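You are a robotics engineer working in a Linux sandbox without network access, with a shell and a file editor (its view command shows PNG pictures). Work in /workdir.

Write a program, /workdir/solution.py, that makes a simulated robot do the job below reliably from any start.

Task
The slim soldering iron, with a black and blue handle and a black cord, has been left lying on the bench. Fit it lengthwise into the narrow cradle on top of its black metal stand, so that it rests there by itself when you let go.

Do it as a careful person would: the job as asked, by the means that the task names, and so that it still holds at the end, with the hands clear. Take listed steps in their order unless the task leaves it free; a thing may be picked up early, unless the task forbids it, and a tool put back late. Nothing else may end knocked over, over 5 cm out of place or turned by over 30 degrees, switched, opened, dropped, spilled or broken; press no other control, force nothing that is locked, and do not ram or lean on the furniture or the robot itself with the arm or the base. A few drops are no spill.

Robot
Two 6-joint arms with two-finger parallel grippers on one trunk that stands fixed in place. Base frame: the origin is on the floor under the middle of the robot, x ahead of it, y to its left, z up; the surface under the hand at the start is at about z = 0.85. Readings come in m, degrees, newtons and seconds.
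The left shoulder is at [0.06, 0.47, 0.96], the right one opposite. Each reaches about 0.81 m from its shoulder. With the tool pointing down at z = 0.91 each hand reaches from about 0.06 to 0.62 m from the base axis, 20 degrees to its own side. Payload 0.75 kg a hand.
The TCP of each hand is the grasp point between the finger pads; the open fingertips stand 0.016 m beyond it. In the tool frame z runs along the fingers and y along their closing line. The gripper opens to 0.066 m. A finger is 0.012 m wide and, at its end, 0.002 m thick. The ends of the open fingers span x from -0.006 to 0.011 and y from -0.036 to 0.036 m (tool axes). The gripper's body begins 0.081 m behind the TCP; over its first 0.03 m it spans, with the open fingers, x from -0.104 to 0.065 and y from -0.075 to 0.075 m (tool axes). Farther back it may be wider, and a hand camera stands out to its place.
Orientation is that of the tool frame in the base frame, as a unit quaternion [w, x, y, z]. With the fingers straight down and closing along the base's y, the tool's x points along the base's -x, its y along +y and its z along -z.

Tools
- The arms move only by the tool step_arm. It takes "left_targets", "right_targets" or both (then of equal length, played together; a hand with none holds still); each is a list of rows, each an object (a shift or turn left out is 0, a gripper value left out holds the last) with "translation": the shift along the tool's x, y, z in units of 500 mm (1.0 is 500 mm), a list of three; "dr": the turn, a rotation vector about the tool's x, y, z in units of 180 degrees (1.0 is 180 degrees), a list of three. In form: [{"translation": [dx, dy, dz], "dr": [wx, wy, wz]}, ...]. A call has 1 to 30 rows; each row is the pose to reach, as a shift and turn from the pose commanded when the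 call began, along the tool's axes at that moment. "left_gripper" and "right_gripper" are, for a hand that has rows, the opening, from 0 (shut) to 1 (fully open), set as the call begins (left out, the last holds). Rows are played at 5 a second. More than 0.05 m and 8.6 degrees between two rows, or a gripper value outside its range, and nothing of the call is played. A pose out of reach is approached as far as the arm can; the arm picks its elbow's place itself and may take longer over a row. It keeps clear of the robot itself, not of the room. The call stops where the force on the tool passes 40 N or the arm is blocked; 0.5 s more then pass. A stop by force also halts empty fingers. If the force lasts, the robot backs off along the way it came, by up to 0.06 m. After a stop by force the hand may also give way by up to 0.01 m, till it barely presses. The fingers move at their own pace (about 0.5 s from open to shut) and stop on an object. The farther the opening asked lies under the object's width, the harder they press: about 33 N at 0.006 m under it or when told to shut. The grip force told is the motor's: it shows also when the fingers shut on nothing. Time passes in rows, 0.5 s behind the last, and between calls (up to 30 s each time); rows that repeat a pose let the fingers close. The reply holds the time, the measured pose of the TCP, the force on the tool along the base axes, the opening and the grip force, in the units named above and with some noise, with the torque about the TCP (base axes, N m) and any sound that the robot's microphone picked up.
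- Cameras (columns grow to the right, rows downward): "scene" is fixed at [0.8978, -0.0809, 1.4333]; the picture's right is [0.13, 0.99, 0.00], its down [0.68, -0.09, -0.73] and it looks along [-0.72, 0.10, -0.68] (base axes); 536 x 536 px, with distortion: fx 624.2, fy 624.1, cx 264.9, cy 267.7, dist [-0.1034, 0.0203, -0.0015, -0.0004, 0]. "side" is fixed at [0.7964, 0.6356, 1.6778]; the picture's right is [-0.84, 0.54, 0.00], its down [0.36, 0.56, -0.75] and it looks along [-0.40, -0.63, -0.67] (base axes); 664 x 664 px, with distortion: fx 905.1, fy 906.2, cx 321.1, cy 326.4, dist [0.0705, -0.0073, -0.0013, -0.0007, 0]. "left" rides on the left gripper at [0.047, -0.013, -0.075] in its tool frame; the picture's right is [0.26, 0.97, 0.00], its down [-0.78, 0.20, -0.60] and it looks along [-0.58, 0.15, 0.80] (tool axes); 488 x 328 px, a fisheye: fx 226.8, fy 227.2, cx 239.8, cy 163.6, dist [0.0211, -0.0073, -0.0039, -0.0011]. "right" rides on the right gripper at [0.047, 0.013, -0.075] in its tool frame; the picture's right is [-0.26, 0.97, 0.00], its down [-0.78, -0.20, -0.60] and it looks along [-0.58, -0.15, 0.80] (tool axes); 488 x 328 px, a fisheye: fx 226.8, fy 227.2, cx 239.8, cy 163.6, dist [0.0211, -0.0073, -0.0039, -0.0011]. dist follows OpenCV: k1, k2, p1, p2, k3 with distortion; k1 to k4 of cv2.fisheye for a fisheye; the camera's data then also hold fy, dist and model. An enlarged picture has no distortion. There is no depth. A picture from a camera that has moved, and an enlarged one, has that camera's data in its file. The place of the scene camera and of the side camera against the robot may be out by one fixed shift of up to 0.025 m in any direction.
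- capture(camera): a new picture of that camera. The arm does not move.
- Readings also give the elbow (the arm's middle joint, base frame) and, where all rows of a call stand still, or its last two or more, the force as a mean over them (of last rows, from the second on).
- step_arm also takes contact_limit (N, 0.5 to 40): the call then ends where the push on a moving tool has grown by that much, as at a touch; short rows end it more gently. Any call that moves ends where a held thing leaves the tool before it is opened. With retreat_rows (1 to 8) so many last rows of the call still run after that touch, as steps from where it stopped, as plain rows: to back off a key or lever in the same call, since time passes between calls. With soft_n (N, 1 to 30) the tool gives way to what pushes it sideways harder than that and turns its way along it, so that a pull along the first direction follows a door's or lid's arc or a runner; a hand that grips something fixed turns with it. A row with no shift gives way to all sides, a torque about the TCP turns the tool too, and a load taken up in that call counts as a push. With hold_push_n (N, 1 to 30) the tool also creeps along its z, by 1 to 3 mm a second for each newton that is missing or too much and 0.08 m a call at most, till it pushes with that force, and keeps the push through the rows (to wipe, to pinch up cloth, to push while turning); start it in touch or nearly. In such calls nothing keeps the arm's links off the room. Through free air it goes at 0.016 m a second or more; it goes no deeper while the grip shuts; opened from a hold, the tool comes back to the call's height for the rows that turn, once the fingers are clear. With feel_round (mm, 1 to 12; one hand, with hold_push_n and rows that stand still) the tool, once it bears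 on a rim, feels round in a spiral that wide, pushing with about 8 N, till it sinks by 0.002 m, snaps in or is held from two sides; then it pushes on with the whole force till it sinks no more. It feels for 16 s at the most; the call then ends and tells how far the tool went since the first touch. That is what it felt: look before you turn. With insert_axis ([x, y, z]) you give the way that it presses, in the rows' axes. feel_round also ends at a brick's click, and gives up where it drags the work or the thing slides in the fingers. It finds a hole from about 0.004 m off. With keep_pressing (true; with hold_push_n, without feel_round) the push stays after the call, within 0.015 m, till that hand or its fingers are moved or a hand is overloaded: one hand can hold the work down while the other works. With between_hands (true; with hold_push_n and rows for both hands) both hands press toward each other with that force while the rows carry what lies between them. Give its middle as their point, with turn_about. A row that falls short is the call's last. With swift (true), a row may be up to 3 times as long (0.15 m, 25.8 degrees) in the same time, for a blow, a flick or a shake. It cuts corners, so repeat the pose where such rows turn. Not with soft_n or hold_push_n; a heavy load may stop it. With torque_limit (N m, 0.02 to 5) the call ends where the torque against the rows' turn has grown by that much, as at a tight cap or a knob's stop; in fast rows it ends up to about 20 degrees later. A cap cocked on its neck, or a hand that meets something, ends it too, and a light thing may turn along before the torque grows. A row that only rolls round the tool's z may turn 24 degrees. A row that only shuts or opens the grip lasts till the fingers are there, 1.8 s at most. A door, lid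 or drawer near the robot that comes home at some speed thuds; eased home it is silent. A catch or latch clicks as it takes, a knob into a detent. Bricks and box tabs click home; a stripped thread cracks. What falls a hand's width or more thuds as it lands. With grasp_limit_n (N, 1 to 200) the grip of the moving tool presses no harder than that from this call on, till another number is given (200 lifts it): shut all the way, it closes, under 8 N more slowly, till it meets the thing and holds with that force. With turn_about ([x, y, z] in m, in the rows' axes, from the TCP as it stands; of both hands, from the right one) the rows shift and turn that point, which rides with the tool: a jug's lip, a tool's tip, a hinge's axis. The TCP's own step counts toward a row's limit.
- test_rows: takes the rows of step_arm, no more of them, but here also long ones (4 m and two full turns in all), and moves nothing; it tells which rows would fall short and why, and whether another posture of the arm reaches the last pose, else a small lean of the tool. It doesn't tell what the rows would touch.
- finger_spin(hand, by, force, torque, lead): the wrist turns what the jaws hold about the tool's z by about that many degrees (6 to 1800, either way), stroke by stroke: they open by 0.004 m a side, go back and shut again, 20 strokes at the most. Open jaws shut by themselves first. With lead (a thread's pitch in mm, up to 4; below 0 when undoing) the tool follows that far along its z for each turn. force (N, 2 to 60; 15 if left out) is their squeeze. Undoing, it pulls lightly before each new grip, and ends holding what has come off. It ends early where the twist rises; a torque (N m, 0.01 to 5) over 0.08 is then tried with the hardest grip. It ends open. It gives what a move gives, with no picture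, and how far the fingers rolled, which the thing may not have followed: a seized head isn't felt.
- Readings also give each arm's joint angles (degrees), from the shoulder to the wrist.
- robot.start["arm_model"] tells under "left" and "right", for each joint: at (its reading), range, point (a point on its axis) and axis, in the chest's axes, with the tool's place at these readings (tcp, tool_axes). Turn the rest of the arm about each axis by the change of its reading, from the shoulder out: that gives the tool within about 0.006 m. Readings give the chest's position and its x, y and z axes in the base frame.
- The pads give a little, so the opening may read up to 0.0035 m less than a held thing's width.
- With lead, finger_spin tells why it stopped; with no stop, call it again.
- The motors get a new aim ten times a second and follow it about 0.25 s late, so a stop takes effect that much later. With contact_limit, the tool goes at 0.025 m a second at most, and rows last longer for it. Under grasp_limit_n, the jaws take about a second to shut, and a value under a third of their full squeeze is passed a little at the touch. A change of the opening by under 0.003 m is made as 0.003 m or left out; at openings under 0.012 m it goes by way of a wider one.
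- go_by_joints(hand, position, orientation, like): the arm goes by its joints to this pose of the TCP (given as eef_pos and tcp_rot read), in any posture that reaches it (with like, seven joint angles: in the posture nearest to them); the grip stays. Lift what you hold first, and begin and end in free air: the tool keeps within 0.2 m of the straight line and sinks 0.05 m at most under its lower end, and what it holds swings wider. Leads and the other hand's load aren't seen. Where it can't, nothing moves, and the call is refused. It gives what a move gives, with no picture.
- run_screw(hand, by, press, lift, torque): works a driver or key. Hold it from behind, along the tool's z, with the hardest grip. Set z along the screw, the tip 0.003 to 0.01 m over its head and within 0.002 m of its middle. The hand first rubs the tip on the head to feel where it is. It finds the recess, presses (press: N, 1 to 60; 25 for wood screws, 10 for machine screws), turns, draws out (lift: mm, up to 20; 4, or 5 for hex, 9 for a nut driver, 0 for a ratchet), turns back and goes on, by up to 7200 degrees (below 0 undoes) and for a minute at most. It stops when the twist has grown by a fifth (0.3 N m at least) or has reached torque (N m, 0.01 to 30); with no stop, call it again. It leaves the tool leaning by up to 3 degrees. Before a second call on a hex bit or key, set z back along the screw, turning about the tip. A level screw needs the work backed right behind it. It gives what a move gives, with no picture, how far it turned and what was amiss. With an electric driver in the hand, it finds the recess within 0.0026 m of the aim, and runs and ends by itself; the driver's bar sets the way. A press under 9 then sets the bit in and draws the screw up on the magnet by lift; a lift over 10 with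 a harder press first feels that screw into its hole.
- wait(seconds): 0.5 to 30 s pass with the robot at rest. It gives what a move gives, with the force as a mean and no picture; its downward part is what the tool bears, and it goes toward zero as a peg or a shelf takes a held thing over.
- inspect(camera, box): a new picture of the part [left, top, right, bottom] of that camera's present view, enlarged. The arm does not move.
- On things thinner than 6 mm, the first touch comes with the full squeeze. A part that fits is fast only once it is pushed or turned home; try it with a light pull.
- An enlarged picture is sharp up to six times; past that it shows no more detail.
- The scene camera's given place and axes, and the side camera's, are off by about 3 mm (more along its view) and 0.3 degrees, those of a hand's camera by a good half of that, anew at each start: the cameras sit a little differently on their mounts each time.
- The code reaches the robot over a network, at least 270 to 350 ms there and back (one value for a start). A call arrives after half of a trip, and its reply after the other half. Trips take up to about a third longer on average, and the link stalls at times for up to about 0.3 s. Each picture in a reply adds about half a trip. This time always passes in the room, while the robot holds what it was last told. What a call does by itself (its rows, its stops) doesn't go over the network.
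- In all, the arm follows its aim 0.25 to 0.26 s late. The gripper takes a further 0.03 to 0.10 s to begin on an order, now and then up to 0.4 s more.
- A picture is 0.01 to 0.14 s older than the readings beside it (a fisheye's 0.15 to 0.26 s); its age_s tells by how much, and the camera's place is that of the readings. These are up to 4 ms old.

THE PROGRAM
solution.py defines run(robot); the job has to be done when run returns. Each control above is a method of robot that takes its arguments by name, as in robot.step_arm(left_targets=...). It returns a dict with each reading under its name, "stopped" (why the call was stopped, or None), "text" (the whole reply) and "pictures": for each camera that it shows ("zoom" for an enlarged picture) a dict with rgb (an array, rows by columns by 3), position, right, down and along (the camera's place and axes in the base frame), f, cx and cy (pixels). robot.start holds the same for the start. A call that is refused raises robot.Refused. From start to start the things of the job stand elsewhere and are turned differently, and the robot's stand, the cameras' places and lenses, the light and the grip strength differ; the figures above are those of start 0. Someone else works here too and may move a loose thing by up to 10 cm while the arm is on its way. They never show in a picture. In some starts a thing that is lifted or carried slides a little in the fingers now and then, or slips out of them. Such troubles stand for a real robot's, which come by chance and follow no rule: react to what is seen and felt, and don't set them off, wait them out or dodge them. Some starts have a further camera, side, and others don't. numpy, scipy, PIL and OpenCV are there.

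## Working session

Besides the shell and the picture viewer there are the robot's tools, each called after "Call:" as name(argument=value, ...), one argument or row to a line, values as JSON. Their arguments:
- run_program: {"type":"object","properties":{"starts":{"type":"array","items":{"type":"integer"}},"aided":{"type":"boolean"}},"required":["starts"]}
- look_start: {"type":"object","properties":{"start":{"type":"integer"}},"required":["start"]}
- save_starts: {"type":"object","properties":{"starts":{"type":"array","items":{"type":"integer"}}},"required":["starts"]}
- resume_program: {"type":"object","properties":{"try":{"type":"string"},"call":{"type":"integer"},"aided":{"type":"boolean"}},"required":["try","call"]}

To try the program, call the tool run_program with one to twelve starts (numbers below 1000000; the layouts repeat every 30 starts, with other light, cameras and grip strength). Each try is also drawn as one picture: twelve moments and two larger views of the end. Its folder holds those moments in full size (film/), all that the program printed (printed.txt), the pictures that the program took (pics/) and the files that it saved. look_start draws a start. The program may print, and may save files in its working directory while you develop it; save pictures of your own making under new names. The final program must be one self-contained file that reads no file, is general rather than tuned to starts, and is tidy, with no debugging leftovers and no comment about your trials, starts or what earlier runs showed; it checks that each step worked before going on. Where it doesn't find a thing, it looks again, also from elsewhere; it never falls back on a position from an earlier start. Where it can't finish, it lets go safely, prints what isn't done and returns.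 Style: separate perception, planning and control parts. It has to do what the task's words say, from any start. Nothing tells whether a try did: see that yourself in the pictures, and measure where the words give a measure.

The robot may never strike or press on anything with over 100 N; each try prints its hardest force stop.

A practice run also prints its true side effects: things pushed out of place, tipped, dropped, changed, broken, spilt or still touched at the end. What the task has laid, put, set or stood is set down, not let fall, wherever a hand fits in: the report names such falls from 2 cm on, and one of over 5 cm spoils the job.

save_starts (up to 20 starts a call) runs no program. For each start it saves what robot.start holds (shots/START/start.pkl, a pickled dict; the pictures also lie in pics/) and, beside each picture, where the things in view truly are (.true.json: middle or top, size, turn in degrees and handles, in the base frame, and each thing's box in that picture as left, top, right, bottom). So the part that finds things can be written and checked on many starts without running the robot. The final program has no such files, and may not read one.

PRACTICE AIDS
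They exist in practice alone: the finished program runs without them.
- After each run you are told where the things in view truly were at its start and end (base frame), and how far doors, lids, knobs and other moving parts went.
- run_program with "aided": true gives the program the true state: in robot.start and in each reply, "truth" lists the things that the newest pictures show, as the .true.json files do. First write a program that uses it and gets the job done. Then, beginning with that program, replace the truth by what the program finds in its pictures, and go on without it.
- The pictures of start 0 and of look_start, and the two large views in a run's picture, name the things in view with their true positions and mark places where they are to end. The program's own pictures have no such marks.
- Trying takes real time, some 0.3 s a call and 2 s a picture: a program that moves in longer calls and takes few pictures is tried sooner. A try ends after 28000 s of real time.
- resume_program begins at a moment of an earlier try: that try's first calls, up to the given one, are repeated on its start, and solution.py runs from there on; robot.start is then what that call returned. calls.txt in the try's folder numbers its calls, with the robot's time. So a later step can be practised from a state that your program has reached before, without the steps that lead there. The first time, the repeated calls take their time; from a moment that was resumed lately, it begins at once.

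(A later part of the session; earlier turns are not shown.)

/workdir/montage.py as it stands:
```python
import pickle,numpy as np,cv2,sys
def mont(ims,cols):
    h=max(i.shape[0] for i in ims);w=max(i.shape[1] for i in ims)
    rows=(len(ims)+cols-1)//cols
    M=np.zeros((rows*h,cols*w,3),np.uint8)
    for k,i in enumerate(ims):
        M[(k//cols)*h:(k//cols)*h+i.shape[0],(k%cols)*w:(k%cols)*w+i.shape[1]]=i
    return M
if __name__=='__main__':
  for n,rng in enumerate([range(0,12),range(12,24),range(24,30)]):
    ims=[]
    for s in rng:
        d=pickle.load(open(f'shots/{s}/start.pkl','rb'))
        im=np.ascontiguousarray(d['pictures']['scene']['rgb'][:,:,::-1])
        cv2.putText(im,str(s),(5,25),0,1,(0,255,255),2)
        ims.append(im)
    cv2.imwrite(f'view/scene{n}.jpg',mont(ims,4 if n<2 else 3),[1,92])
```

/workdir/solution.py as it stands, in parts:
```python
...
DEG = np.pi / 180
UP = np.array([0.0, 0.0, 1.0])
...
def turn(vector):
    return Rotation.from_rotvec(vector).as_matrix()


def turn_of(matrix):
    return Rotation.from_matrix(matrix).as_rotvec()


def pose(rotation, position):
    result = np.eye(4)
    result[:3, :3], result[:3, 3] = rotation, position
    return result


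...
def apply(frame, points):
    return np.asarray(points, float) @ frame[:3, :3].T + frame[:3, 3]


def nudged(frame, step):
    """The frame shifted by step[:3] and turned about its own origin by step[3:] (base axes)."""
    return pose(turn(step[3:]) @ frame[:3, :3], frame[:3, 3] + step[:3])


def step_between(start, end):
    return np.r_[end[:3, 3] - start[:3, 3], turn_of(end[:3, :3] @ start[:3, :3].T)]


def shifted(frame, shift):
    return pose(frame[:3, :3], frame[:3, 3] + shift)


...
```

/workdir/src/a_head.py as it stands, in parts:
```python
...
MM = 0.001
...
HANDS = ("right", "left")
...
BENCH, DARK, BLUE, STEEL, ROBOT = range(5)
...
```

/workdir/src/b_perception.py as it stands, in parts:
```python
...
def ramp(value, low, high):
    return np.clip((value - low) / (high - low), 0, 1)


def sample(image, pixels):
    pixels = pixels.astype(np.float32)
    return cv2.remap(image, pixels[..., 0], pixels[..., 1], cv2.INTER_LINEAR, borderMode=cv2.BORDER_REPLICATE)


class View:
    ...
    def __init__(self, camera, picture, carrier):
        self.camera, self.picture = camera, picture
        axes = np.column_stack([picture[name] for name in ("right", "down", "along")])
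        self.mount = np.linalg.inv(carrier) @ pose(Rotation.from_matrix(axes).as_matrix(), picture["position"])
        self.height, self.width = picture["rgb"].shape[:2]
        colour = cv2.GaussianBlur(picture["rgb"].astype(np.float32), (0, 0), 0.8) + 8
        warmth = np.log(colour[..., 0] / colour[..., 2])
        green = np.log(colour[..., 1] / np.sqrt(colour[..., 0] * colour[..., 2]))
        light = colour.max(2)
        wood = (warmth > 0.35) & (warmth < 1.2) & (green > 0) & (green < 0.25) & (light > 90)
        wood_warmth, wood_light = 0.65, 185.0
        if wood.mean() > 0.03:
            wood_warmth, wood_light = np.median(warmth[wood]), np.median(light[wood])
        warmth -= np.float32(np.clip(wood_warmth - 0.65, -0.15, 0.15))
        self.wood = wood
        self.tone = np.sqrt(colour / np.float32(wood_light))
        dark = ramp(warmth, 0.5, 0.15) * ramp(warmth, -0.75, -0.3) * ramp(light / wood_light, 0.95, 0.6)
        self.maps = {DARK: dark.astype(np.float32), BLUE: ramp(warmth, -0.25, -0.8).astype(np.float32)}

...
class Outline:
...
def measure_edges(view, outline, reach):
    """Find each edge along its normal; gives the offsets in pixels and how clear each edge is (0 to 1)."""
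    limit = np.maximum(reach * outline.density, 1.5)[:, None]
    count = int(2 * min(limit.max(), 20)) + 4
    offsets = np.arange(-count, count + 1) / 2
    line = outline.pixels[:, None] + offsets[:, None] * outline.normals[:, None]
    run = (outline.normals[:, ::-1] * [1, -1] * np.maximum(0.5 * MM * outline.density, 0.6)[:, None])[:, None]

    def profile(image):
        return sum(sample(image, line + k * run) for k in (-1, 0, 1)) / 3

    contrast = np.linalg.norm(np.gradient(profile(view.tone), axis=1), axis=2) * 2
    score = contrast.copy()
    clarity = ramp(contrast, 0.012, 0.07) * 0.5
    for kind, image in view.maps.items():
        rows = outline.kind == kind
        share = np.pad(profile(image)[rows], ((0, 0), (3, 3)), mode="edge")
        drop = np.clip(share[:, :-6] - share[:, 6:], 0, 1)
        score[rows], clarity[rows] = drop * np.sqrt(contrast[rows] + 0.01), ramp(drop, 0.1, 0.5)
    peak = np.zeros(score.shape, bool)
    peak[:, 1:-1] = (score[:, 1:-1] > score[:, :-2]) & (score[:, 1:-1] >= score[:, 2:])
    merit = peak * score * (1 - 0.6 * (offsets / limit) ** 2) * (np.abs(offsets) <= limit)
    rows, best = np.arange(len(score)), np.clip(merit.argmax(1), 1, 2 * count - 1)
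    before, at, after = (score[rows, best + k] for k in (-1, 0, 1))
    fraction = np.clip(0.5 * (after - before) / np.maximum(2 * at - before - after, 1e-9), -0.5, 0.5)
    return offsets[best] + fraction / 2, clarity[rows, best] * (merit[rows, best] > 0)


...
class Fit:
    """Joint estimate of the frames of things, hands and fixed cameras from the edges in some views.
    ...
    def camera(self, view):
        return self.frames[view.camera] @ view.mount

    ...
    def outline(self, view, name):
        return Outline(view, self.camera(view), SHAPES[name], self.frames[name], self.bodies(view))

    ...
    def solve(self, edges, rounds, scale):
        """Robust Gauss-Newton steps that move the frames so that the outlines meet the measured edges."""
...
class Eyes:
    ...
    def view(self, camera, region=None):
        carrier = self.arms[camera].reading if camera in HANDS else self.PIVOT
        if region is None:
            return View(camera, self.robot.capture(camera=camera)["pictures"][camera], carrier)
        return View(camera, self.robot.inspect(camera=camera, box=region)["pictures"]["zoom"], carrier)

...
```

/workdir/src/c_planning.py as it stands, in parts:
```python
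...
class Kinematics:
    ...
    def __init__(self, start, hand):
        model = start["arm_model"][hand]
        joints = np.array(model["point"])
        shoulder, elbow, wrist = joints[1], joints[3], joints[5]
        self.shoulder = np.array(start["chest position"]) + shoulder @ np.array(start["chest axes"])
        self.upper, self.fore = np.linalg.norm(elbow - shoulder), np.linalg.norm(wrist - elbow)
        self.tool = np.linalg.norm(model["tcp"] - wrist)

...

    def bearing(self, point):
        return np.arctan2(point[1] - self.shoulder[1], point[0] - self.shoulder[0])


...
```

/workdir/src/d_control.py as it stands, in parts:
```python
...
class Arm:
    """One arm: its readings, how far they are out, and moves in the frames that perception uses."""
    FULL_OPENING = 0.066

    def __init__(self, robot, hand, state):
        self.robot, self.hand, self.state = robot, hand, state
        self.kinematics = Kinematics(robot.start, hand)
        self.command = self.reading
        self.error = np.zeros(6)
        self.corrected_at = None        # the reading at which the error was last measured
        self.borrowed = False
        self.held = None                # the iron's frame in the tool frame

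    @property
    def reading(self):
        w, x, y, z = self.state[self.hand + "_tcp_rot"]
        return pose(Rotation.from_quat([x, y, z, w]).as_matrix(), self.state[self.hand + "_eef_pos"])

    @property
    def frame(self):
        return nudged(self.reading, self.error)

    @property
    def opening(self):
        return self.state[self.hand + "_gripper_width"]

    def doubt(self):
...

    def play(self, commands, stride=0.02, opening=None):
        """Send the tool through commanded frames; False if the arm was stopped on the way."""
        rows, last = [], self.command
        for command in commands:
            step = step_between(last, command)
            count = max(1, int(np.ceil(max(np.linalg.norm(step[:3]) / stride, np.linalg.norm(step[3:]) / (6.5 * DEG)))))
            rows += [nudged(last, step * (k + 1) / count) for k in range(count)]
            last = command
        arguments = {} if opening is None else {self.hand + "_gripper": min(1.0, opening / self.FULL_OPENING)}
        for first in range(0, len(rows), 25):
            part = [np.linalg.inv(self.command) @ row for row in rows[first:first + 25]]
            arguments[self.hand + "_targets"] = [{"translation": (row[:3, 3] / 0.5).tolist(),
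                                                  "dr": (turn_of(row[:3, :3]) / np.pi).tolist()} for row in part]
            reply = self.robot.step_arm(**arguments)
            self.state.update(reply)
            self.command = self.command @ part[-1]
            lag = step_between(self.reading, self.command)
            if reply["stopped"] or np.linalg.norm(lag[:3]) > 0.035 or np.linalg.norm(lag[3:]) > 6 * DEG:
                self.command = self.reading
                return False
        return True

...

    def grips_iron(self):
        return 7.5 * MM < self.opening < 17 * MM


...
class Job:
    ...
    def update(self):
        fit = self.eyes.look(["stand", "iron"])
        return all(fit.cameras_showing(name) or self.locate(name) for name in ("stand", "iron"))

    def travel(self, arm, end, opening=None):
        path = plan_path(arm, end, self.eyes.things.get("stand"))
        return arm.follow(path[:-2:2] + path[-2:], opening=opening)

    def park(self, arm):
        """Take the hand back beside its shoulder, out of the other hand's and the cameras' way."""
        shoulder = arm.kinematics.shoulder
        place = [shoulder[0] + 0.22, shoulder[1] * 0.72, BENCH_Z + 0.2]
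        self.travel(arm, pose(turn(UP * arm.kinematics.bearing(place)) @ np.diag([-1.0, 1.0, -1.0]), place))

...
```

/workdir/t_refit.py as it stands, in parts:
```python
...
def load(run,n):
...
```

View /workdir/view/sup.png

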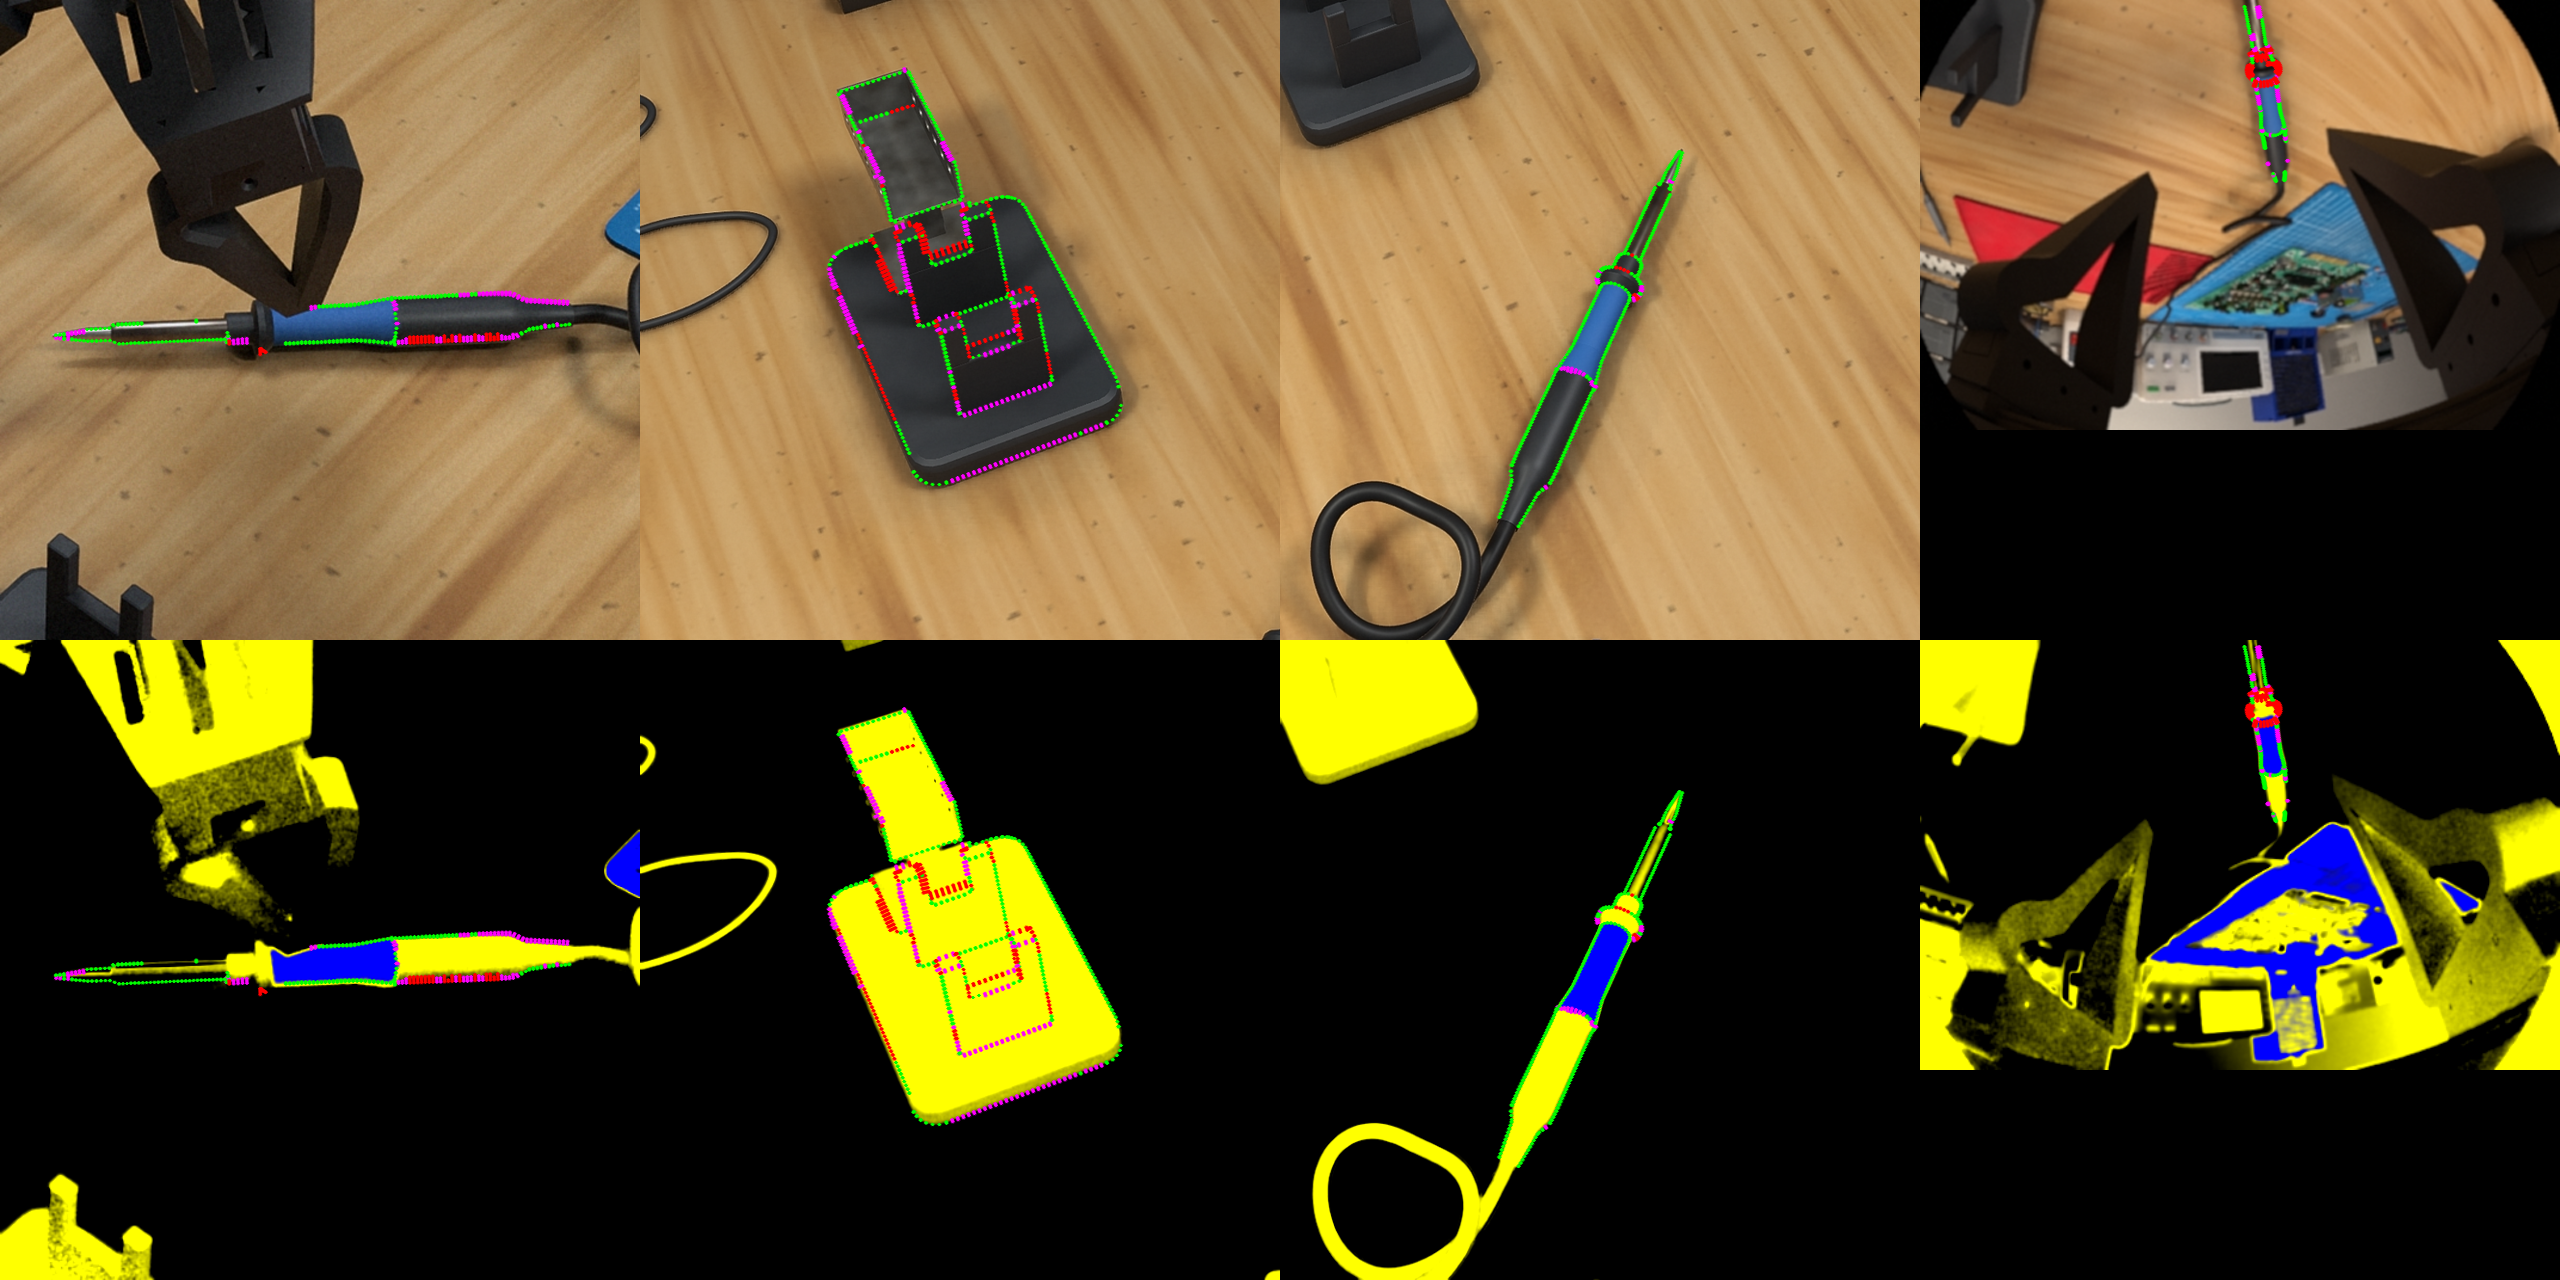

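```bash
cd /workdir; cat > t_col.py <<'E'
from t_refit import *
import os
def feats(v):
    c=cv2.GaussianBlur(v.picture['rgb'].astype(np.float32),(0,0),.8)+8
    w=np.log(c[...,0]/c[...,2]); l=c.max(2)
    ww,wl=(np.median(w[v.wood]),np.median(l[v.wood])) if v.wood.mean()>.03 else (.65,185)
    return w-np.float32(np.clip(ww-.65,-.15,.15)),l/np.float32(wl)
ims={c:np.full((500,600,3),255,np.uint8) for c in ('sc','si','ha')}
for run in sys.argv[1:]:
  run=sorted(glob.glob('runs/'+run+'*'))
  for r in run:
    for fn in sorted(glob.glob(r+'/fit*.pkl')):
        S,Pr,op,fr,tr,views=load(r[5:],int(fn[-7:-4]))
        if len(S)<2: continue
        f=Fit(S,Pr,op)
        for v,name in f.pairs:
            o=f.outline(v,name); w,l=feats(v); k=o.kind==DARK
            if not k.any(): continue
            for sg,col in ((1,(0,140,255)),(-1,(0,0,0))):
                p=(o.pixels+sg*o.normals*np.maximum(1.3*MM*o.density,2)[:,None])[k][None]
                for a,b in zip(sample(l,p)[0],sample(w,p)[0]):
                    cv2.circle(ims['ha' if v.camera in HANDS else v.camera[:2]],(int(a*500),int(350-b*300)),1,col,-1)
for c,im in ims.items():
    for a in np.arange(0,1.2,.2): cv2.line(im,(int(a*500),0),(int(a*500),500),(200,120,120)); cv2.putText(im,f'{a:.1f}',(int(a*500),495),0,.4,(0,0,0))
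    for b in np.arange(-.4,1.2,.2): cv2.line(im,(0,int(350-b*300)),(600,int(350-b*300)),(200,120,120)); cv2.putText(im,f'{b:.1f}',(0,int(350-b*300)),0,.4,(0,0,0))
cv2.imwrite('view/col.png',np.hstack(list(ims.values())))
E
python3 t_col.py 006
```

```text
(no output)
```

View /workdir/view/col.png

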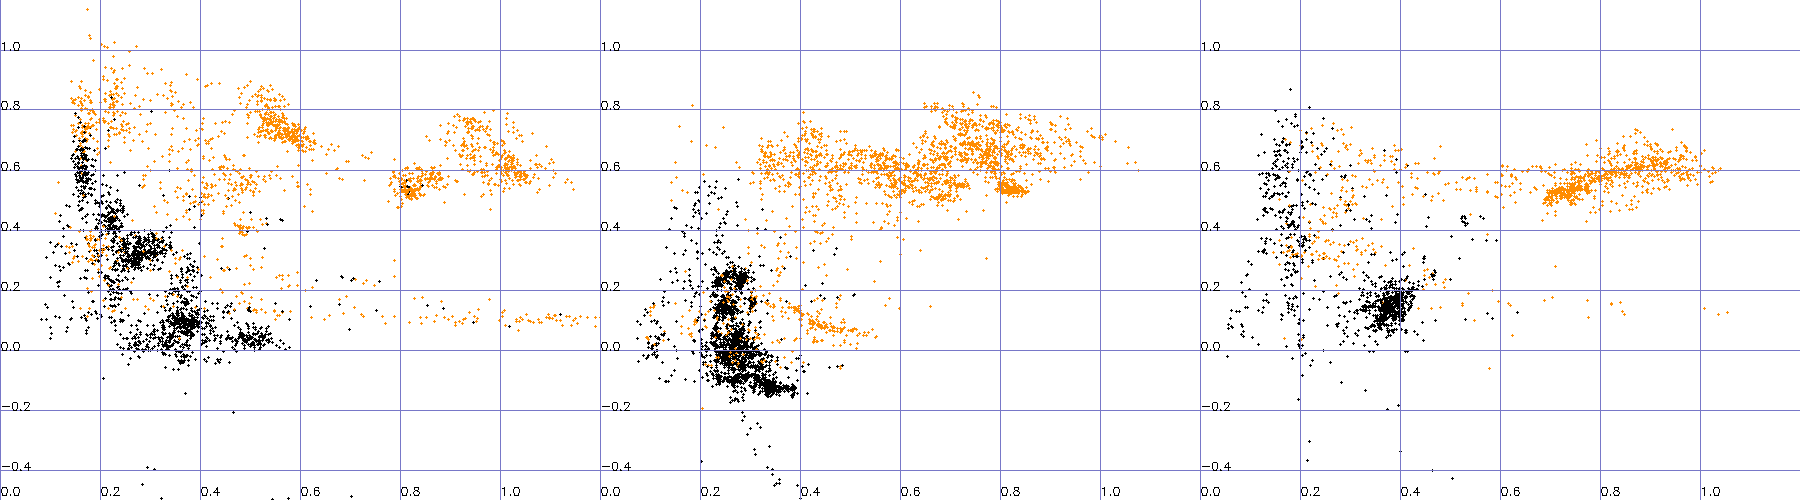

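```bash
cd /workdir; python3 - <<'E'
s=open('src/b_perception.py').read()
s=s.replace("""        dark = ramp(warmth, 0.5, 0.15) * ramp(warmth, -0.75, -0.3) * ramp(light / wood_light, 0.95, 0.6)
""","""        light /= np.float32(wood_light)
        dark = ramp(warmth * light, 0.27, 0.07) * ramp(warmth, -0.75, -0.3) * ramp(light, 0.95, 0.6)
""")
s=s.replace("""    for kind, image in view.maps.items():
        rows = outline.kind == kind
        share = np.pad(profile(image)[rows], ((0, 0), (3, 3)), mode="edge")
        drop = np.clip(share[:, :-6] - share[:, 6:], 0, 1)
        score[rows], clarity[rows] = drop * np.sqrt(contrast[rows] + 0.01), ramp(drop, 0.1, 0.5)
""","""    span = int(np.clip(1.5 * MM * np.median(outline.density), 4, 8))
    for kind, image in view.maps.items():
        rows = outline.kind == kind
        share = np.pad(profile(image)[rows], ((0, 0), (span, span)), mode="edge")
        drop = np.clip(share[:, :-2 * span] - share[:, 2 * span:], 0, 1)
        score[rows], clarity[rows] = np.sqrt(drop) * contrast[rows], ramp(drop, 0.05, 0.45)
""")
open('src/b_perception.py','w').write(s)

s=open('src/c_planning.py').read()
s=s.replace('''        model = start["arm_model"][hand]
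        joints''','''        self.model = model = start["arm_model"][hand]
        self.movable = np.any(model["axis"], axis=1)
        joints''')
s=s.replace('''    def bearing(self, point):''','''    def jacobian(self, angles):
        """The tool's shift and turn for a turn of each movable joint."""
        chain, axes, points = np.eye(4), [], []
        for angle, at, point, axis in zip(angles, *(np.array(self.model[key])[self.movable] for key in ("at", "point", "axis"))):
            axes.append(chain[:3, :3] @ axis)
            points.append(apply(chain, point))
            spin = turn(axis * (angle - at * DEG))
            chain = chain @ pose(spin, point - spin @ point)
        return np.c_[np.cross(axes, apply(chain, self.model["tcp"]) - points), axes].T

    def bearing(self, point):''')
open('src/c_planning.py','w').write(s)

s=open('src/d_control.py').read()
a=s.index('    def play(self'); b=s.index('    def grips_iron')
s=s[:a]+'''    def joint_steps(self, angles, step):
        jacobian = self.kinematics.jacobian(angles)
        return jacobian, np.linalg.solve(jacobian.T @ jacobian + 1e-5 * np.eye(6), jacobian.T @ step)

    def follow(self, frames, stride=0.02, opening=None):
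        """Send the tool through frames; False if the arm was stopped or fell short.

        Friction leaves each joint a dead band, so its command runs ahead by half of that in the
        direction in which it is to turn.
        """
        angles, aim = self.angles, self.reading
        commands = [nudged(aim, self.kinematics.jacobian(angles) @ self.lead)]
        for frame in frames:
            step = step_between(aim, nudged(frame, -self.error))
            jacobian, turns = self.joint_steps(angles, step)
            band = self.DEAD_BAND + self.BAND_PER_REACH * np.linalg.norm(jacobian[:2, 0])
            self.lead = np.where(np.abs(turns) > 0.04 * DEG, np.sign(turns) * band / 2, self.lead)
            count = max(1, int(np.ceil(max(np.linalg.norm(step[:3]) / stride, np.linalg.norm(step[3:]) / (6 * DEG)))))
            shares = [0] * 2 * (len(commands) == 1) + list(range(1, count))
            shares += [count - 0.45, count - 0.12, count] if frame is frames[-1] else [count]
            commands += [nudged(nudged(aim, step * share / count), jacobian @ self.lead) for share in shares]
            angles, aim = angles + turns, nudged(aim, step)
        completed = self.play(commands, opening)
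        miss = step_between(self.reading, aim)
        self.lead = np.clip(self.lead + self.joint_steps(self.angles, miss)[1] * self.LEARN, -band / 2, band / 2)
        return completed and np.linalg.norm(miss[:3]) < 0.03 and np.linalg.norm(miss[3:]) < 6 * DEG

    def play(self, commands, opening=None):
        """Play commanded frames, of which the first is the present one."""
        rows = [commands[0]]
        for start, end in zip(commands[:-1], commands[1:]):
            step = step_between(start, end)
            count = 1 + int(max(np.linalg.norm(step[:3]) / 0.04, np.linalg.norm(step[3:]) / (8 * DEG)))
            rows += [nudged(start, step * (k + 1) / count) for k in range(count)]
        arguments = {} if opening is None else {self.hand + "_gripper": min(1.0, opening / self.FULL_OPENING)}
        for first in range(0, len(rows) - 1, 30):
            part = [np.linalg.inv(rows[first]) @ row for row in rows[first + 1:first + 31]]
            arguments[self.hand + "_targets"] = [{"translation": (row[:3, 3] / 0.5).tolist(),
                                                  "dr": (turn_of(row[:3, :3]) / np.pi).tolist()} for row in part]
            self.state.update(self.robot.step_arm(**arguments))
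            if self.state["stopped"]:
                return False
        return True

    def glide(self, frame, stride=0.006):
        return self.follow([frame], stride)

    def settle(self, frame, tries=3):
        """Glide to a frame and correct what is left."""
        for _ in range(tries):
            step = step_between(self.frame, frame)
            if np.linalg.norm(step[:2]) < 0.7 * MM and abs(step[2]) < 2.5 * MM and np.linalg.norm(step[3:]) < 0.6 * DEG:
                break
            if not self.glide(frame):
                return False
        return True

    def set_opening(self, opening):
        self.play([np.eye(4)] * 4, opening)

'''+s[b:]
s=s.replace('''    FULL_OPENING = 0.066
''','''    FULL_OPENING = 0.066
    DEAD_BAND = np.array([0.28, 0.45, 0.9, 0.3, 0.55, 0.4]) * DEG
    BAND_PER_REACH = np.array([0, 3.55, 0, 0, 0, 0]) * DEG          # the shoulder's grows with its load
    LEARN = 0.0
''').replace('''        self.command = self.reading
        self.error''','''        self.lead = np.zeros(6)         # of each joint's command over its angle
        self.error''').replace('''    @property
    def opening''','''    @property
    def angles(self):
        return np.array(self.state[self.hand + "_joint angles"])[self.kinematics.movable] * DEG

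    @property
    def opening''')
open('src/d_control.py','w').write(s)
E
python3 t_refit.py 006 6 14 15 17 18 19 20 25 26 27
cat src/[a-d]_*.py > solution.py; cat >> solution.py <<'E'

import pickle
def run(robot):
    rng=np.random.default_rng(1)
    job=Job(robot); out=[]
    for a in job.arms.values(): job.park(a)
    for h,sg in (('right',-1),('left',1)):
        a=job.arms[h]
        for k,(p,lean) in enumerate((((0.48,0.10*sg),10),((0.50,0.0*sg),30),((0.38,0.2*sg),0))):
            b=a.kinematics.bearing(p)
            R=turn(UP*b)@turn([0,-lean*DEG,0])@turn(UP*0.6*k)@np.diag([-1.,1,-1])
            base=pose(R,[*p,0.95]); job.travel(a,base); out.append((h,k,'travel',step_between(base,a.frame),None))
            for i in range(8):
                t=nudged(base,np.r_[rng.uniform(-1,1,3)*[.008,.008,.02],rng.uniform(-1,1,3)*1.5*DEG])
                for tag in ('move','fix','fix2','down' if i%2 else 'up'):
                    if tag=='down': t=shifted(a.frame,-UP*.014)
                    if tag=='up': t=shifted(a.frame,UP*.025)
                    q=a.angles; l=a.lead.copy(); d=a.joint_steps(q,step_between(a.frame,t))[1]
                    a.glide(t); out.append((h,k,tag,step_between(t,a.frame),(l,d,a.joint_steps(a.angles,step_between(t,a.frame))[1],q)))
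        job.park(a)
    pickle.dump(out,open('fric.pkl','wb'))
E
```

```text
6 sc.ir=0.92/0.94 0.3
14 sc.st=0.92/0.73 sc.ir=0.92/0.99 si.st=0.73/0.63 si.ir=0.97/0.95 1.0
15 sc.ir=0.94/0.98 si.ir=0.97/0.89 ri.ir=0.85/0.75 0.6
17 sc.ir=0.95/0.97 si.ir=0.97/0.73 ri.ir=0.81/0.86 0.6
18 sc.ir=0.89/0.97 si.ir=0.95/0.77 ri.ir=0.90/0.21 0.5
19 sc.ir=0.82/0.99 si.ir=0.96/0.03 ri.ir=0.85/0.30 0.5
20 sc.ir=0.92/0.99 si.ir=0.98/0.00 ri.ir=0.78/0.43 0.5
25 sc.st=0.79/0.75 sc.ir=0.74/0.83 si.st=0.52/0.50 si.ir=0.72/0.64 ri.st=0.89/0.67 ri.ir=0.89/0.68 1.4
26 sc.stx0.23/0.31 sc.irx0.20/0.40 si.stx0.31/0.40 si.irx0.31/0.19 2.9
27 sc.st=0.77/0.61 0.6
```

Call:
run_program(
  starts=[3],
  aided=true,
)

```text
start 3: the program ran to its end; ended at 463 s after 202 calls; force stops 0; side effects: none; picture: runs/008_start3/film.png
truly, at the start (base frame, m): soldering iron middle [0.515, 0.051, 0.858], turned 142.0 degrees; iron cradle top [0.48, -0.136, 0.886], turned -90.0 degrees; scrap tin middle [0.35, 0.3, 0.87], turned -90.0 degrees; iron stand middle [0.48, -0.167, 0.876], turned -90.0 degrees; reset button middle [0.615, 0.183, 0.867], slid to -0.0 (shut 0.0, open 0.002); new carbon filter middle [0.39, -0.438, 0.856], turned 0.0 degrees; board power switch middle [0.616, 0.333, 0.873], slid to 0.0 (shut 0.0, open 0.005); pulled capacitor middle [0.596, 0.368, 0.855], turned 105.0 degrees; probe cable middle [0.638, -0.278, 0.852]; iron cord middle [0.724, 0.036, 0.878]; circuit board middle [0.717, 0.256, 0.863], turned -90.0 degrees
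truly, at the end (base frame, m): soldering iron middle [0.515, 0.051, 0.858], turned 142.0 degrees; iron cradle top [0.48, -0.136, 0.886], turned -90.0 degrees; scrap tin middle [0.35, 0.3, 0.87], turned -90.0 degrees; new carbon filter middle [0.39, -0.438, 0.856], turned 0.0 degrees; iron stand middle [0.48, -0.167, 0.876], turned -90.0 degrees; pulled capacitor middle [0.596, 0.368, 0.855], turned 105.0 degrees; board power switch middle [0.616, 0.333, 0.873], slid to 0.0 (shut 0.0, open 0.005); reset button middle [0.615, 0.183, 0.867], slid to -0.0 (shut 0.0, open 0.002); probe cable middle [0.638, -0.278, 0.852]; flux brush middle [0.648, -0.41, 0.86], turned 0.0 degrees; cross screwdriver middle [0.64, -0.525, 0.865], turned 0.0 degrees
truly, parts that move: reset button slides from 0 (shut) to 2 (open) mm: -0 at the start, -0 to -0 on the way, -0 at the end; board power switch slides from 0 (shut) to 5 (open) mm: 0 at the start, 0 to 0 on the way, 0 at the end
```

```bash
cd /workdir; cat > t_fric4.py <<'E'
from lib import *
import sys
out=pickle.load(open(glob.glob(f'runs/{sys.argv[1]}*/fric.pkl')[0],'rb')); K=np.array([1e3]*3+[57.3]*3)
for h,k,tag,e,_ in out:
    if tag=='travel': print(h,k,e*K)
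for tag in ('move','fix','fix2','down','up'):
    for k in range(3):
        E=np.array([e*K for h,kk,t,e,_ in out if t==tag and kk==k]); print(tag,k,'rms',np.sqrt((E**2).mean(0)),'max',np.abs(E).max(0))
# overshoot per joint
for j in range(6):
    R={}
    for h,k,t,e,x in out:
        if x is None: continue
        l,d,m,q=x
        if abs(d[j])<.04*DEG: key='none'
        else: key=('rev' if l[j]*d[j]<0 else 'same')+('S' if abs(d[j])<.4*DEG else 'L')
        R.setdefault(key,[]).append(m[j]*np.sign(d[j])/DEG)
    print(j,{k:f'{np.mean(v):.2f}+-{np.std(v):.2f}({len(v)})' for k,v in sorted(R.items())})
E
python3 t_fric4.py 008
```

```text
right 0 [ 0.4  -1.3  -4.9  -0.69  0.54  0.19]
right 1 [ 0.7   0.2  -2.8  -0.45  0.14 -0.05]
right 2 [-0.6  -0.8   1.9   0.63 -0.31  0.03]
left 0 [ 3.2  -3.3  -9.8   0.99  0.67 -0.29]
left 1 [ 0.4  -2.6  -0.8  -0.03 -0.21 -0.16]
left 2 [ 0.4   1.5   3.9  -0.53 -0.73 -0.21]
move 0 rms [0.8  0.7  1.71 0.21 0.22 0.19] max [1.78 1.32 3.67 0.49 0.45 0.37]
move 1 rms [0.75 0.61 4.84 0.42 0.29 0.29] max [ 1.7   1.2  14.01  1.11  0.62  0.55]
move 2 rms [0.77 0.99 1.54 0.34 0.31 0.22] max [1.87 2.86 3.19 0.61 0.53 0.37]
fix 0 rms [0.64 0.58 2.41 0.17 0.24 0.19] max [1.08 1.3  5.79 0.35 0.53 0.36]
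fix 1 rms [0.71 0.59 4.53 0.33 0.3  0.2 ] max [1.36 1.16 9.95 0.82 0.65 0.48]
fix 2 rms [0.91 0.85 1.09 0.21 0.3  0.25] max [2.23 2.04 2.05 0.44 0.62 0.58]
fix2 0 rms [0.59 0.8  2.58 0.2  0.19 0.2 ] max [1.18 1.58 7.11 0.35 0.38 0.35]
fix2 1 rms [0.63 0.89 2.89 0.28 0.21 0.2 ] max [1.76 2.53 7.71 0.73 0.47 0.46]
fix2 2 rms [0.76 1.11 1.38 0.17 0.25 0.23] max [1.67 2.99 2.62 0.35 0.47 0.43]
down 0 rms [0.63 1.25 2.31 0.24 0.35 0.19] max [1.5  2.7  4.6  0.53 0.78 0.5 ]
down 1 rms [0.83 0.69 2.02 0.21 0.2  0.11] max [1.6  1.3  4.1  0.5  0.36 0.21]
down 2 rms [0.84 0.56 0.8  0.23 0.16 0.26] max [1.7  1.   1.9  0.44 0.23 0.58]
up 0 rms [0.9  0.5  1.4  0.23 0.18 0.13] max [1.7  0.9  3.1  0.48 0.29 0.25]
up 1 rms [1.33 1.09 7.13 0.53 0.41 0.17] max [ 1.9   2.   14.1   1.08  0.94  0.32]
up 2 rms [0.82 0.44 1.28 0.21 0.18 0.23] max [1.5  1.   2.5  0.37 0.31 0.57]
0 {'none': '0.00+-0.09(79)', 'revL': '0.04+-0.08(15)', 'revS': '0.03+-0.09(45)', 'sameL': '-0.09+-0.09(21)', 'sameS': '0.04+-0.10(32)'}
1 {'none': '-0.04+-0.14(17)', 'revL': '0.02+-0.40(49)', 'revS': '0.10+-0.29(54)', 'sameL': '0.01+-0.25(31)', 'sameS': '0.12+-0.17(41)'}
2 {'none': '-0.09+-0.19(5)', 'revL': '0.28+-0.50(76)', 'revS': '0.21+-0.34(36)', 'sameL': '-0.02+-0.42(50)', 'sameS': '0.22+-0.31(25)'}
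3 {'none': '-0.04+-0.18(54)', 'revL': '0.05+-0.20(23)', 'revS': '0.07+-0.18(47)', 'sameL': '-0.01+-0.29(21)', 'sameS': '0.06+-0.18(47)'}
4 {'none': '-0.06+-0.36(9)', 'revL': '0.26+-0.37(80)', 'revS': '0.17+-0.33(34)', 'sameL': '-0.08+-0.34(46)', 'sameS': '0.28+-0.28(23)'}
5 {'none': '-0.05+-0.15(34)', 'revL': '0.14+-0.29(21)', 'revS': '0.06+-0.22(68)', 'sameL': '0.01+-0.33(29)', 'sameS': '0.12+-0.21(40)'}
```

```bash
cd /workdir; python3 - <<'E'
from lib import *
out=pickle.load(open(glob.glob(f'runs/008*/fric.pkl')[0],'rb')); K=np.array([1e3]*3+[57.3]*3)
np.set_printoptions(precision=1)
for h,k,tag,e,x in out:
    if k==1 and x is not None: l,d,m,q=x; print(h[0],f'{tag:5}',(e*K)[:3],'q',q[[1,2,4]]/DEG,'lead',l[[1,2,4]]/DEG,'want',d[[1,2,4]]/DEG,'over',m[[1,2,4]]/DEG)
E
```

```text
r move  [ 0.  -0.6 -1.7] q [42.5 51.3 56.6] lead [ 1.4 -0.5 -0.3] want [-1.8  2.  -1.8] over [ 0.3 -0.3  0.4]
r fix   [-0.7 -0.3 -0.3] q [41.  52.9 55.3] lead [-1.4  0.5 -0.3] want [-0.3  0.3 -0.4] over [-0.   0.   0.2]
r fix2  [0.3 0.1 1. ] q [40.6 53.4 54.9] lead [-1.4  0.5 -0.3] want [ 0.  -0.  -0.2] over [-0.1  0.2 -0.3]
r up    [1.2 1.1 7.4] q [40.6 53.3 54.7] lead [-1.4  0.5 -0.3] want [-0.5 -3.9  4.4] over [-0.  -1.2  0.6]
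r move  [-0.7 -0.4 -6.5] q [40.3 47.8 59.7] lead [-1.4 -0.5  0.3] want [-1.5  7.  -3.4] over [-0.   1.3 -1.2]
r fix   [0.5 0.1 6.8] q [39.3 55.2 55.6] lead [-1.4  0.5 -0.3] want [ 0.  -1.3  1.2] over [-0.2 -0.9  0.8]
r fix2  [ 0.2  0.1 -7.7] q [39.2 53.  57.6] lead [-1.4 -0.5  0.3] want [ 0.2  0.9 -0.8] over [ 0.9 -0.4  0.4]
r down  [-0.3  0.4  0.7] q [40.2 53.6 57.1] lead [ 1.4  0.5 -0.3] want [ 0.3  2.2 -2.5] over [ 0.1 -0.3  0.3]
r move  [1.4 0.4 3.9] q [40.6 55.4 55. ] lead [ 1.4  0.5 -0.3] want [-1.  -0.4  0.6] over [-0.1 -0.5  0.1]
r fix   [-0.8 -0.4 -4.9] q [39.5 54.7 55.6] lead [-1.4 -0.5  0.3] want [ 0.1  0.5 -0.1] over [-0.   1.  -0.9]
r fix2  [-0.3 -0.1  1.6] q [39.6 56.  54.7] lead [ 1.4  0.5 -0.3] want [ 0.  -1.   0.9] over [ 0.2 -0.7  0.9]
r up    [ 1.7 -0.1  4.5] q [39.9 54.1 56.7] lead [ 1.4 -0.5  0.3] want [-0.5 -3.9  4.4] over [ 0.1 -1.   0.6]
r move  [-0.7  0.6 -1.4] q [39.7 48.9 61.6] lead [-1.4 -0.5  0.3] want [-0.3  5.9 -7.6] over [-0.1  0.5 -0.5]
r fix   [-1.1  0.2 -4.6] q [39.7 54.7 53.7] lead [-1.4  0.5 -0.3] want [ 0.1 -0.5  0.5] over [ 0.2  0.5 -0.4]
r fix2  [ 0.3 -0.4  1.9] q [40.1 54.4 54.2] lead [ 1.4 -0.5  0.3] want [-0.2 -0.5  0.4] over [-0.  -0.4  0.5]
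r down  [ 0.7  1.3 -1.6] q [39.9 53.6 55. ] lead [-1.4 -0.5  0.3] want [ 0.2  2.3 -2.5] over [ 0.1  0.2 -0.8]
r move  [-0.1 -0.1  1.3] q [40.4 55.8 51.8] lead [ 1.4  0.5 -0.3] want [ 3.3 -8.2  8.3] over [-0.1 -0.2  0.2]
r fix   [ 0.7 -0.9 -2.1] q [44.1 46.5 60.8] lead [ 1.4 -0.5  0.3] want [ 0.1  0.2 -0.2] over [ 0.3 -0.2  0.3]
r fix2  [ 0.3 -0.7 -0.1] q [44.5 46.5 60.8] lead [ 1.4  0.5 -0.3] want [-0.3  0.2 -0.3] over [ 0.1 -0.2  0.3]
r up    [ 1.   1.1 14.1] q [44.2 46.7 60.8] lead [-1.4  0.5 -0.3] want [-0.1 -4.5  4.7] over [-0.6 -1.1  0.3]
r move  [  0.4   0.3 -14. ] q [43.9 40.2 66.1] lead [-1.4 -0.5  0.3] want [ 1.   4.8 -4.9] over [ 1.5 -0.6  0.3]
r fix   [ 0.3  0.4 -1.1] q [46.9 43.4 62.1] lead [ 1.4  0.5 -0.3] want [-1.5  0.6 -0.3] over [ 0.4 -0.6  0.4]
r fix2  [-0.3  0.4  1.8] q [45.9 43.3 62.2] lead [-1.4  0.5 -0.3] want [-0.4  0.6 -0.4] over [-0.  -0.2  0.2]
r down  [-0.3  0.3  0.9] q [45.3 43.9 61.9] lead [-1.4  0.5 -0.3] want [-0.1  2.8 -2.7] over [-0.1  0.1 -0.1]
r move  [0.2 0.2 0.2] q [45.3 46.4 59.3] lead [-1.4  0.5 -0.3] want [-3.8  3.7 -0.4] over [-0.1  0.2 -0.3]
r fix   [ 0.4 -0.5 -0.7] q [41.7 49.8 58.8] lead [-1.4  0.5 -0.3] want [ 0.1 -0.2  0.3] over [-0.   0.2 -0.1]
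r fix2  [-0.6 -0.   1.8] q [41.6 50.  58.8] lead [ 1.4 -0.5  0.3] want [ 0.  -0.2  0.1] over [-0.1 -0.1  0.3]
r up    [-0.2  0.2  6.3] q [41.7 49.5 59.5] lead [ 1.4 -0.5  0.3] want [-0.2 -4.5  4.6] over [-0.5 -0.1 -0. ]
r move  [ 0.6 -0.6  3. ] q [41.3 44.3 64.3] lead [-1.4 -0.5  0.3] want [-0.5 10.3 -9.1] over [-0.5  0.4 -0.4]
r fix   [ -1.4   0.2 -10. ] q [41.5 53.  55.6] lead [-1.4  0.5 -0.3] want [ 0.5 -0.4  0.4] over [ 0.8  0.1 -0. ]
r fix2  [ 0.8 -0.2 -0.3] q [42.9 52.5 56.3] lead [ 1.4 -0.5  0.3] want [-0.8 -0.1  0. ] over [ 0.4 -0.9  0.8]
r down  [ 1.  -0.1 -1. ] q [42.5 51.5 57.1] lead [-1.4 -0.5  0.3] want [ 0.3  2.2 -2.4] over [ 0.3 -0.3  0.1]
l move  [-1.7  0.9  1.7] q [42.4 51.3 56.2] lead [ 1.4 -0.5 -0.3] want [-1.8  6.8 -5.2] over [-0.2 -0.1  0.7]
l fix   [-0.2 -0.4 -5.7] q [40.7 57.4 52. ] lead [-1.4  0.5 -0.3] want [ 0.2  0.1 -0.7] over [ 0.5  0.  -0.2]
l fix2  [-1.   2.5  2.7] q [41.5 57.5 51. ] lead [ 1.4  0.5 -0.3] want [-0.5 -0.   0.2] over [-0.6  0.4  0.4]
l up    [ 1.9 -1.7  1.8] q [40.3 58.1 51.5] lead [-1.4  0.5  0.3] want [-0.9 -3.1  4.1] over [ 0.2 -0.6 -0.2]
l move  [ 0.6  0.3 -2.1] q [39.8 54.  55.5] lead [-1.4 -0.5  0.3] want [ 2.  -2.3  1.4] over [-0.1  0.6 -0.8]
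l fix   [-1.1 -1.2 -0.9] q [41.8 52.1 56.3] lead [ 1.4 -0.5  0.3] want [ 0.1 -0.6  0.8] over [ 0.3 -0.6  0.6]
l fix2  [0.5 0.7 1.8] q [42.3 50.8 57.7] lead [ 1.4 -0.5  0.3] want [-0.3  0.6 -0.6] over [-0.2  0.   0. ]
l down  [ 1.6 -1.2 -1.1] q [41.7 51.5 57.1] lead [-1.4  0.5 -0.3] want [ 0.2  2.3 -2.5] over [ 0.6 -1.   0.4]
l move  [-0.3  0.4  4.2] q [42.7 52.5 55.1] lead [ 1.4  0.5 -0.3] want [-0.5 -1.9  2.2] over [-0.6  0.4 -0.3]
l fix   [ 0.   0.6 -1.5] q [41.8 50.8 57.2] lead [-1.4 -0.5  0.3] want [ 0.6 -0.4  0.3] over [ 0.2 -0.2  0.3]
l fix2  [-0.6  1.1 -2.2] q [42.5 50.4 57.6] lead [ 1.4 -0.5  0.3] want [-0.2  0.2 -0.3] over [-0.2  0.7 -0.4]
l up    [ 1.2 -2.   7.3] q [42.2 51.  57.1] lead [-1.4  0.5 -0.3] want [-0.4 -4.   4.4] over [ 0.4 -1.9  1. ]
l move  [-0.8  0.8 -5. ] q [42.3 44.8 62.7] lead [-1.4 -0.5  0.3] want [-3.9 13.  -8.3] over [-0.1  1.2 -1. ]
l fix   [-0.   0.5 -3. ] q [39.5 56.7 54.5] lead [-1.4  0.5 -0.3] want [ 0.1 -1.2  1. ] over [ 0.1  0.4 -0.3]
l fix2  [-0.2 -1.5  4.4] q [39.7 55.9 55.2] lead [ 1.3 -0.5  0.3] want [-0.1 -0.4  0.3] over [ 0.1 -1.   0.8]
l down  [-0.2 -0.3 -4.1] q [39.7 54.6 56.2] lead [-1.3 -0.5  0.3] want [ 0.3  2.2 -2.5] over [ 0.3  0.1 -0.2]
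l move  [0.4 0.9 0.9] q [40.4 56.7 53.7] lead [ 1.4  0.5 -0.3] want [ 0.4 -3.9  2.2] over [ 0.2 -0.7  0.9]
l fix   [-1.1 -0.3  2.7] q [41.2 51.8 56.9] lead [ 1.4 -0.5  0.3] want [-0.2  0.7 -0.9] over [-0.5  0.6 -0.4]
l fix2  [ 1.8  0.3 -2.7] q [40.4 53.2 55.6] lead [-1.4  0.5 -0.3] want [ 0.5 -0.6  0.4] over [ 0.5 -0.4  0.1]
l up    [ 0.9 -0.1  2.1] q [41.5 52.1 56.2] lead [ 1.4 -0.5  0.3] want [-0.5 -4.   4.4] over [ 0.2 -0.7  0.4]
l move  [-0.6 -0.6  6.6] q [41.5 47.  61.2] lead [-1.4 -0.5  0.3] want [-1.3 11.  -9.3] over [-0.7  0.3 -0.3]
l fix   [-0.1  0.9 -8.6] q [40.5 56.3 52.5] lead [-1.4  0.5 -0.3] want [ 0.7 -0.3  0.3] over [ 0.9 -0.3  0.4]
l fix2  [-0.3  0.3  1. ] q [42.  55.9 53.2] lead [ 1.4 -0.5  0.3] want [-0.9  0.3 -0.4] over [-0.3  0.5 -0.4]
l down  [ 0.5  0.1 -2.1] q [40.9 56.5 52.4] lead [-1.4  0.5 -0.3] want [ 0.5  1.8 -2.3] over [ 0.2  0.1 -0.3]
l move  [ 0.1 -1.2 -0.3] q [41.6 58.3 49.9] lead [ 1.4  0.5 -0.3] want [ 0.1 -3.6  3.7] over [ 0.2 -0.4  0.1]
l fix   [-0.1 -0.8  2.4] q [42.2 53.9 53.9] lead [ 1.4 -0.5  0.3] want [-0.2  0.4 -0.1] over [-0.1 -0.1 -0. ]
l fix2  [-0.3  1.  -3.9] q [41.7 54.3 53.8] lead [-1.4  0.5 -0.3] want [0.1 0.1 0. ] over [ 0.1  0.6 -0.4]
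l up    [ 1.7 -0.3  5.7] q [42.  54.9 53.5] lead [ 1.4  0.5 -0.3] want [-0.8 -3.3  4.1] over [ 0.4 -1.7  1.4]
l move  [-1.  -0.3 -3.2] q [41.7 49.6 59. ] lead [-1.4 -0.5  0.3] want [ 1.9 -2.4  1.8] over [-0.1  0.7 -0.6]
l fix   [-0.3 -0.6 -0.8] q [43.8 47.4 60.6] lead [ 1.4 -0.5  0.3] want [ 0.1 -0.7  0.6] over [ 0.2 -0.2  0.1]
l fix2  [-0.1  0.5  1.7] q [44.1 46.3 61.5] lead [ 1.4 -0.5  0.3] want [-0.2  0.2 -0.1] over [-0.5  0.6 -0.5]
l down  [ 1.  -0.6 -2.3] q [43.3 47.3 60.7] lead [-1.4  0.5 -0.3] want [ 0.   2.6 -2.6] over [ 0.7 -1.   0.6]
```

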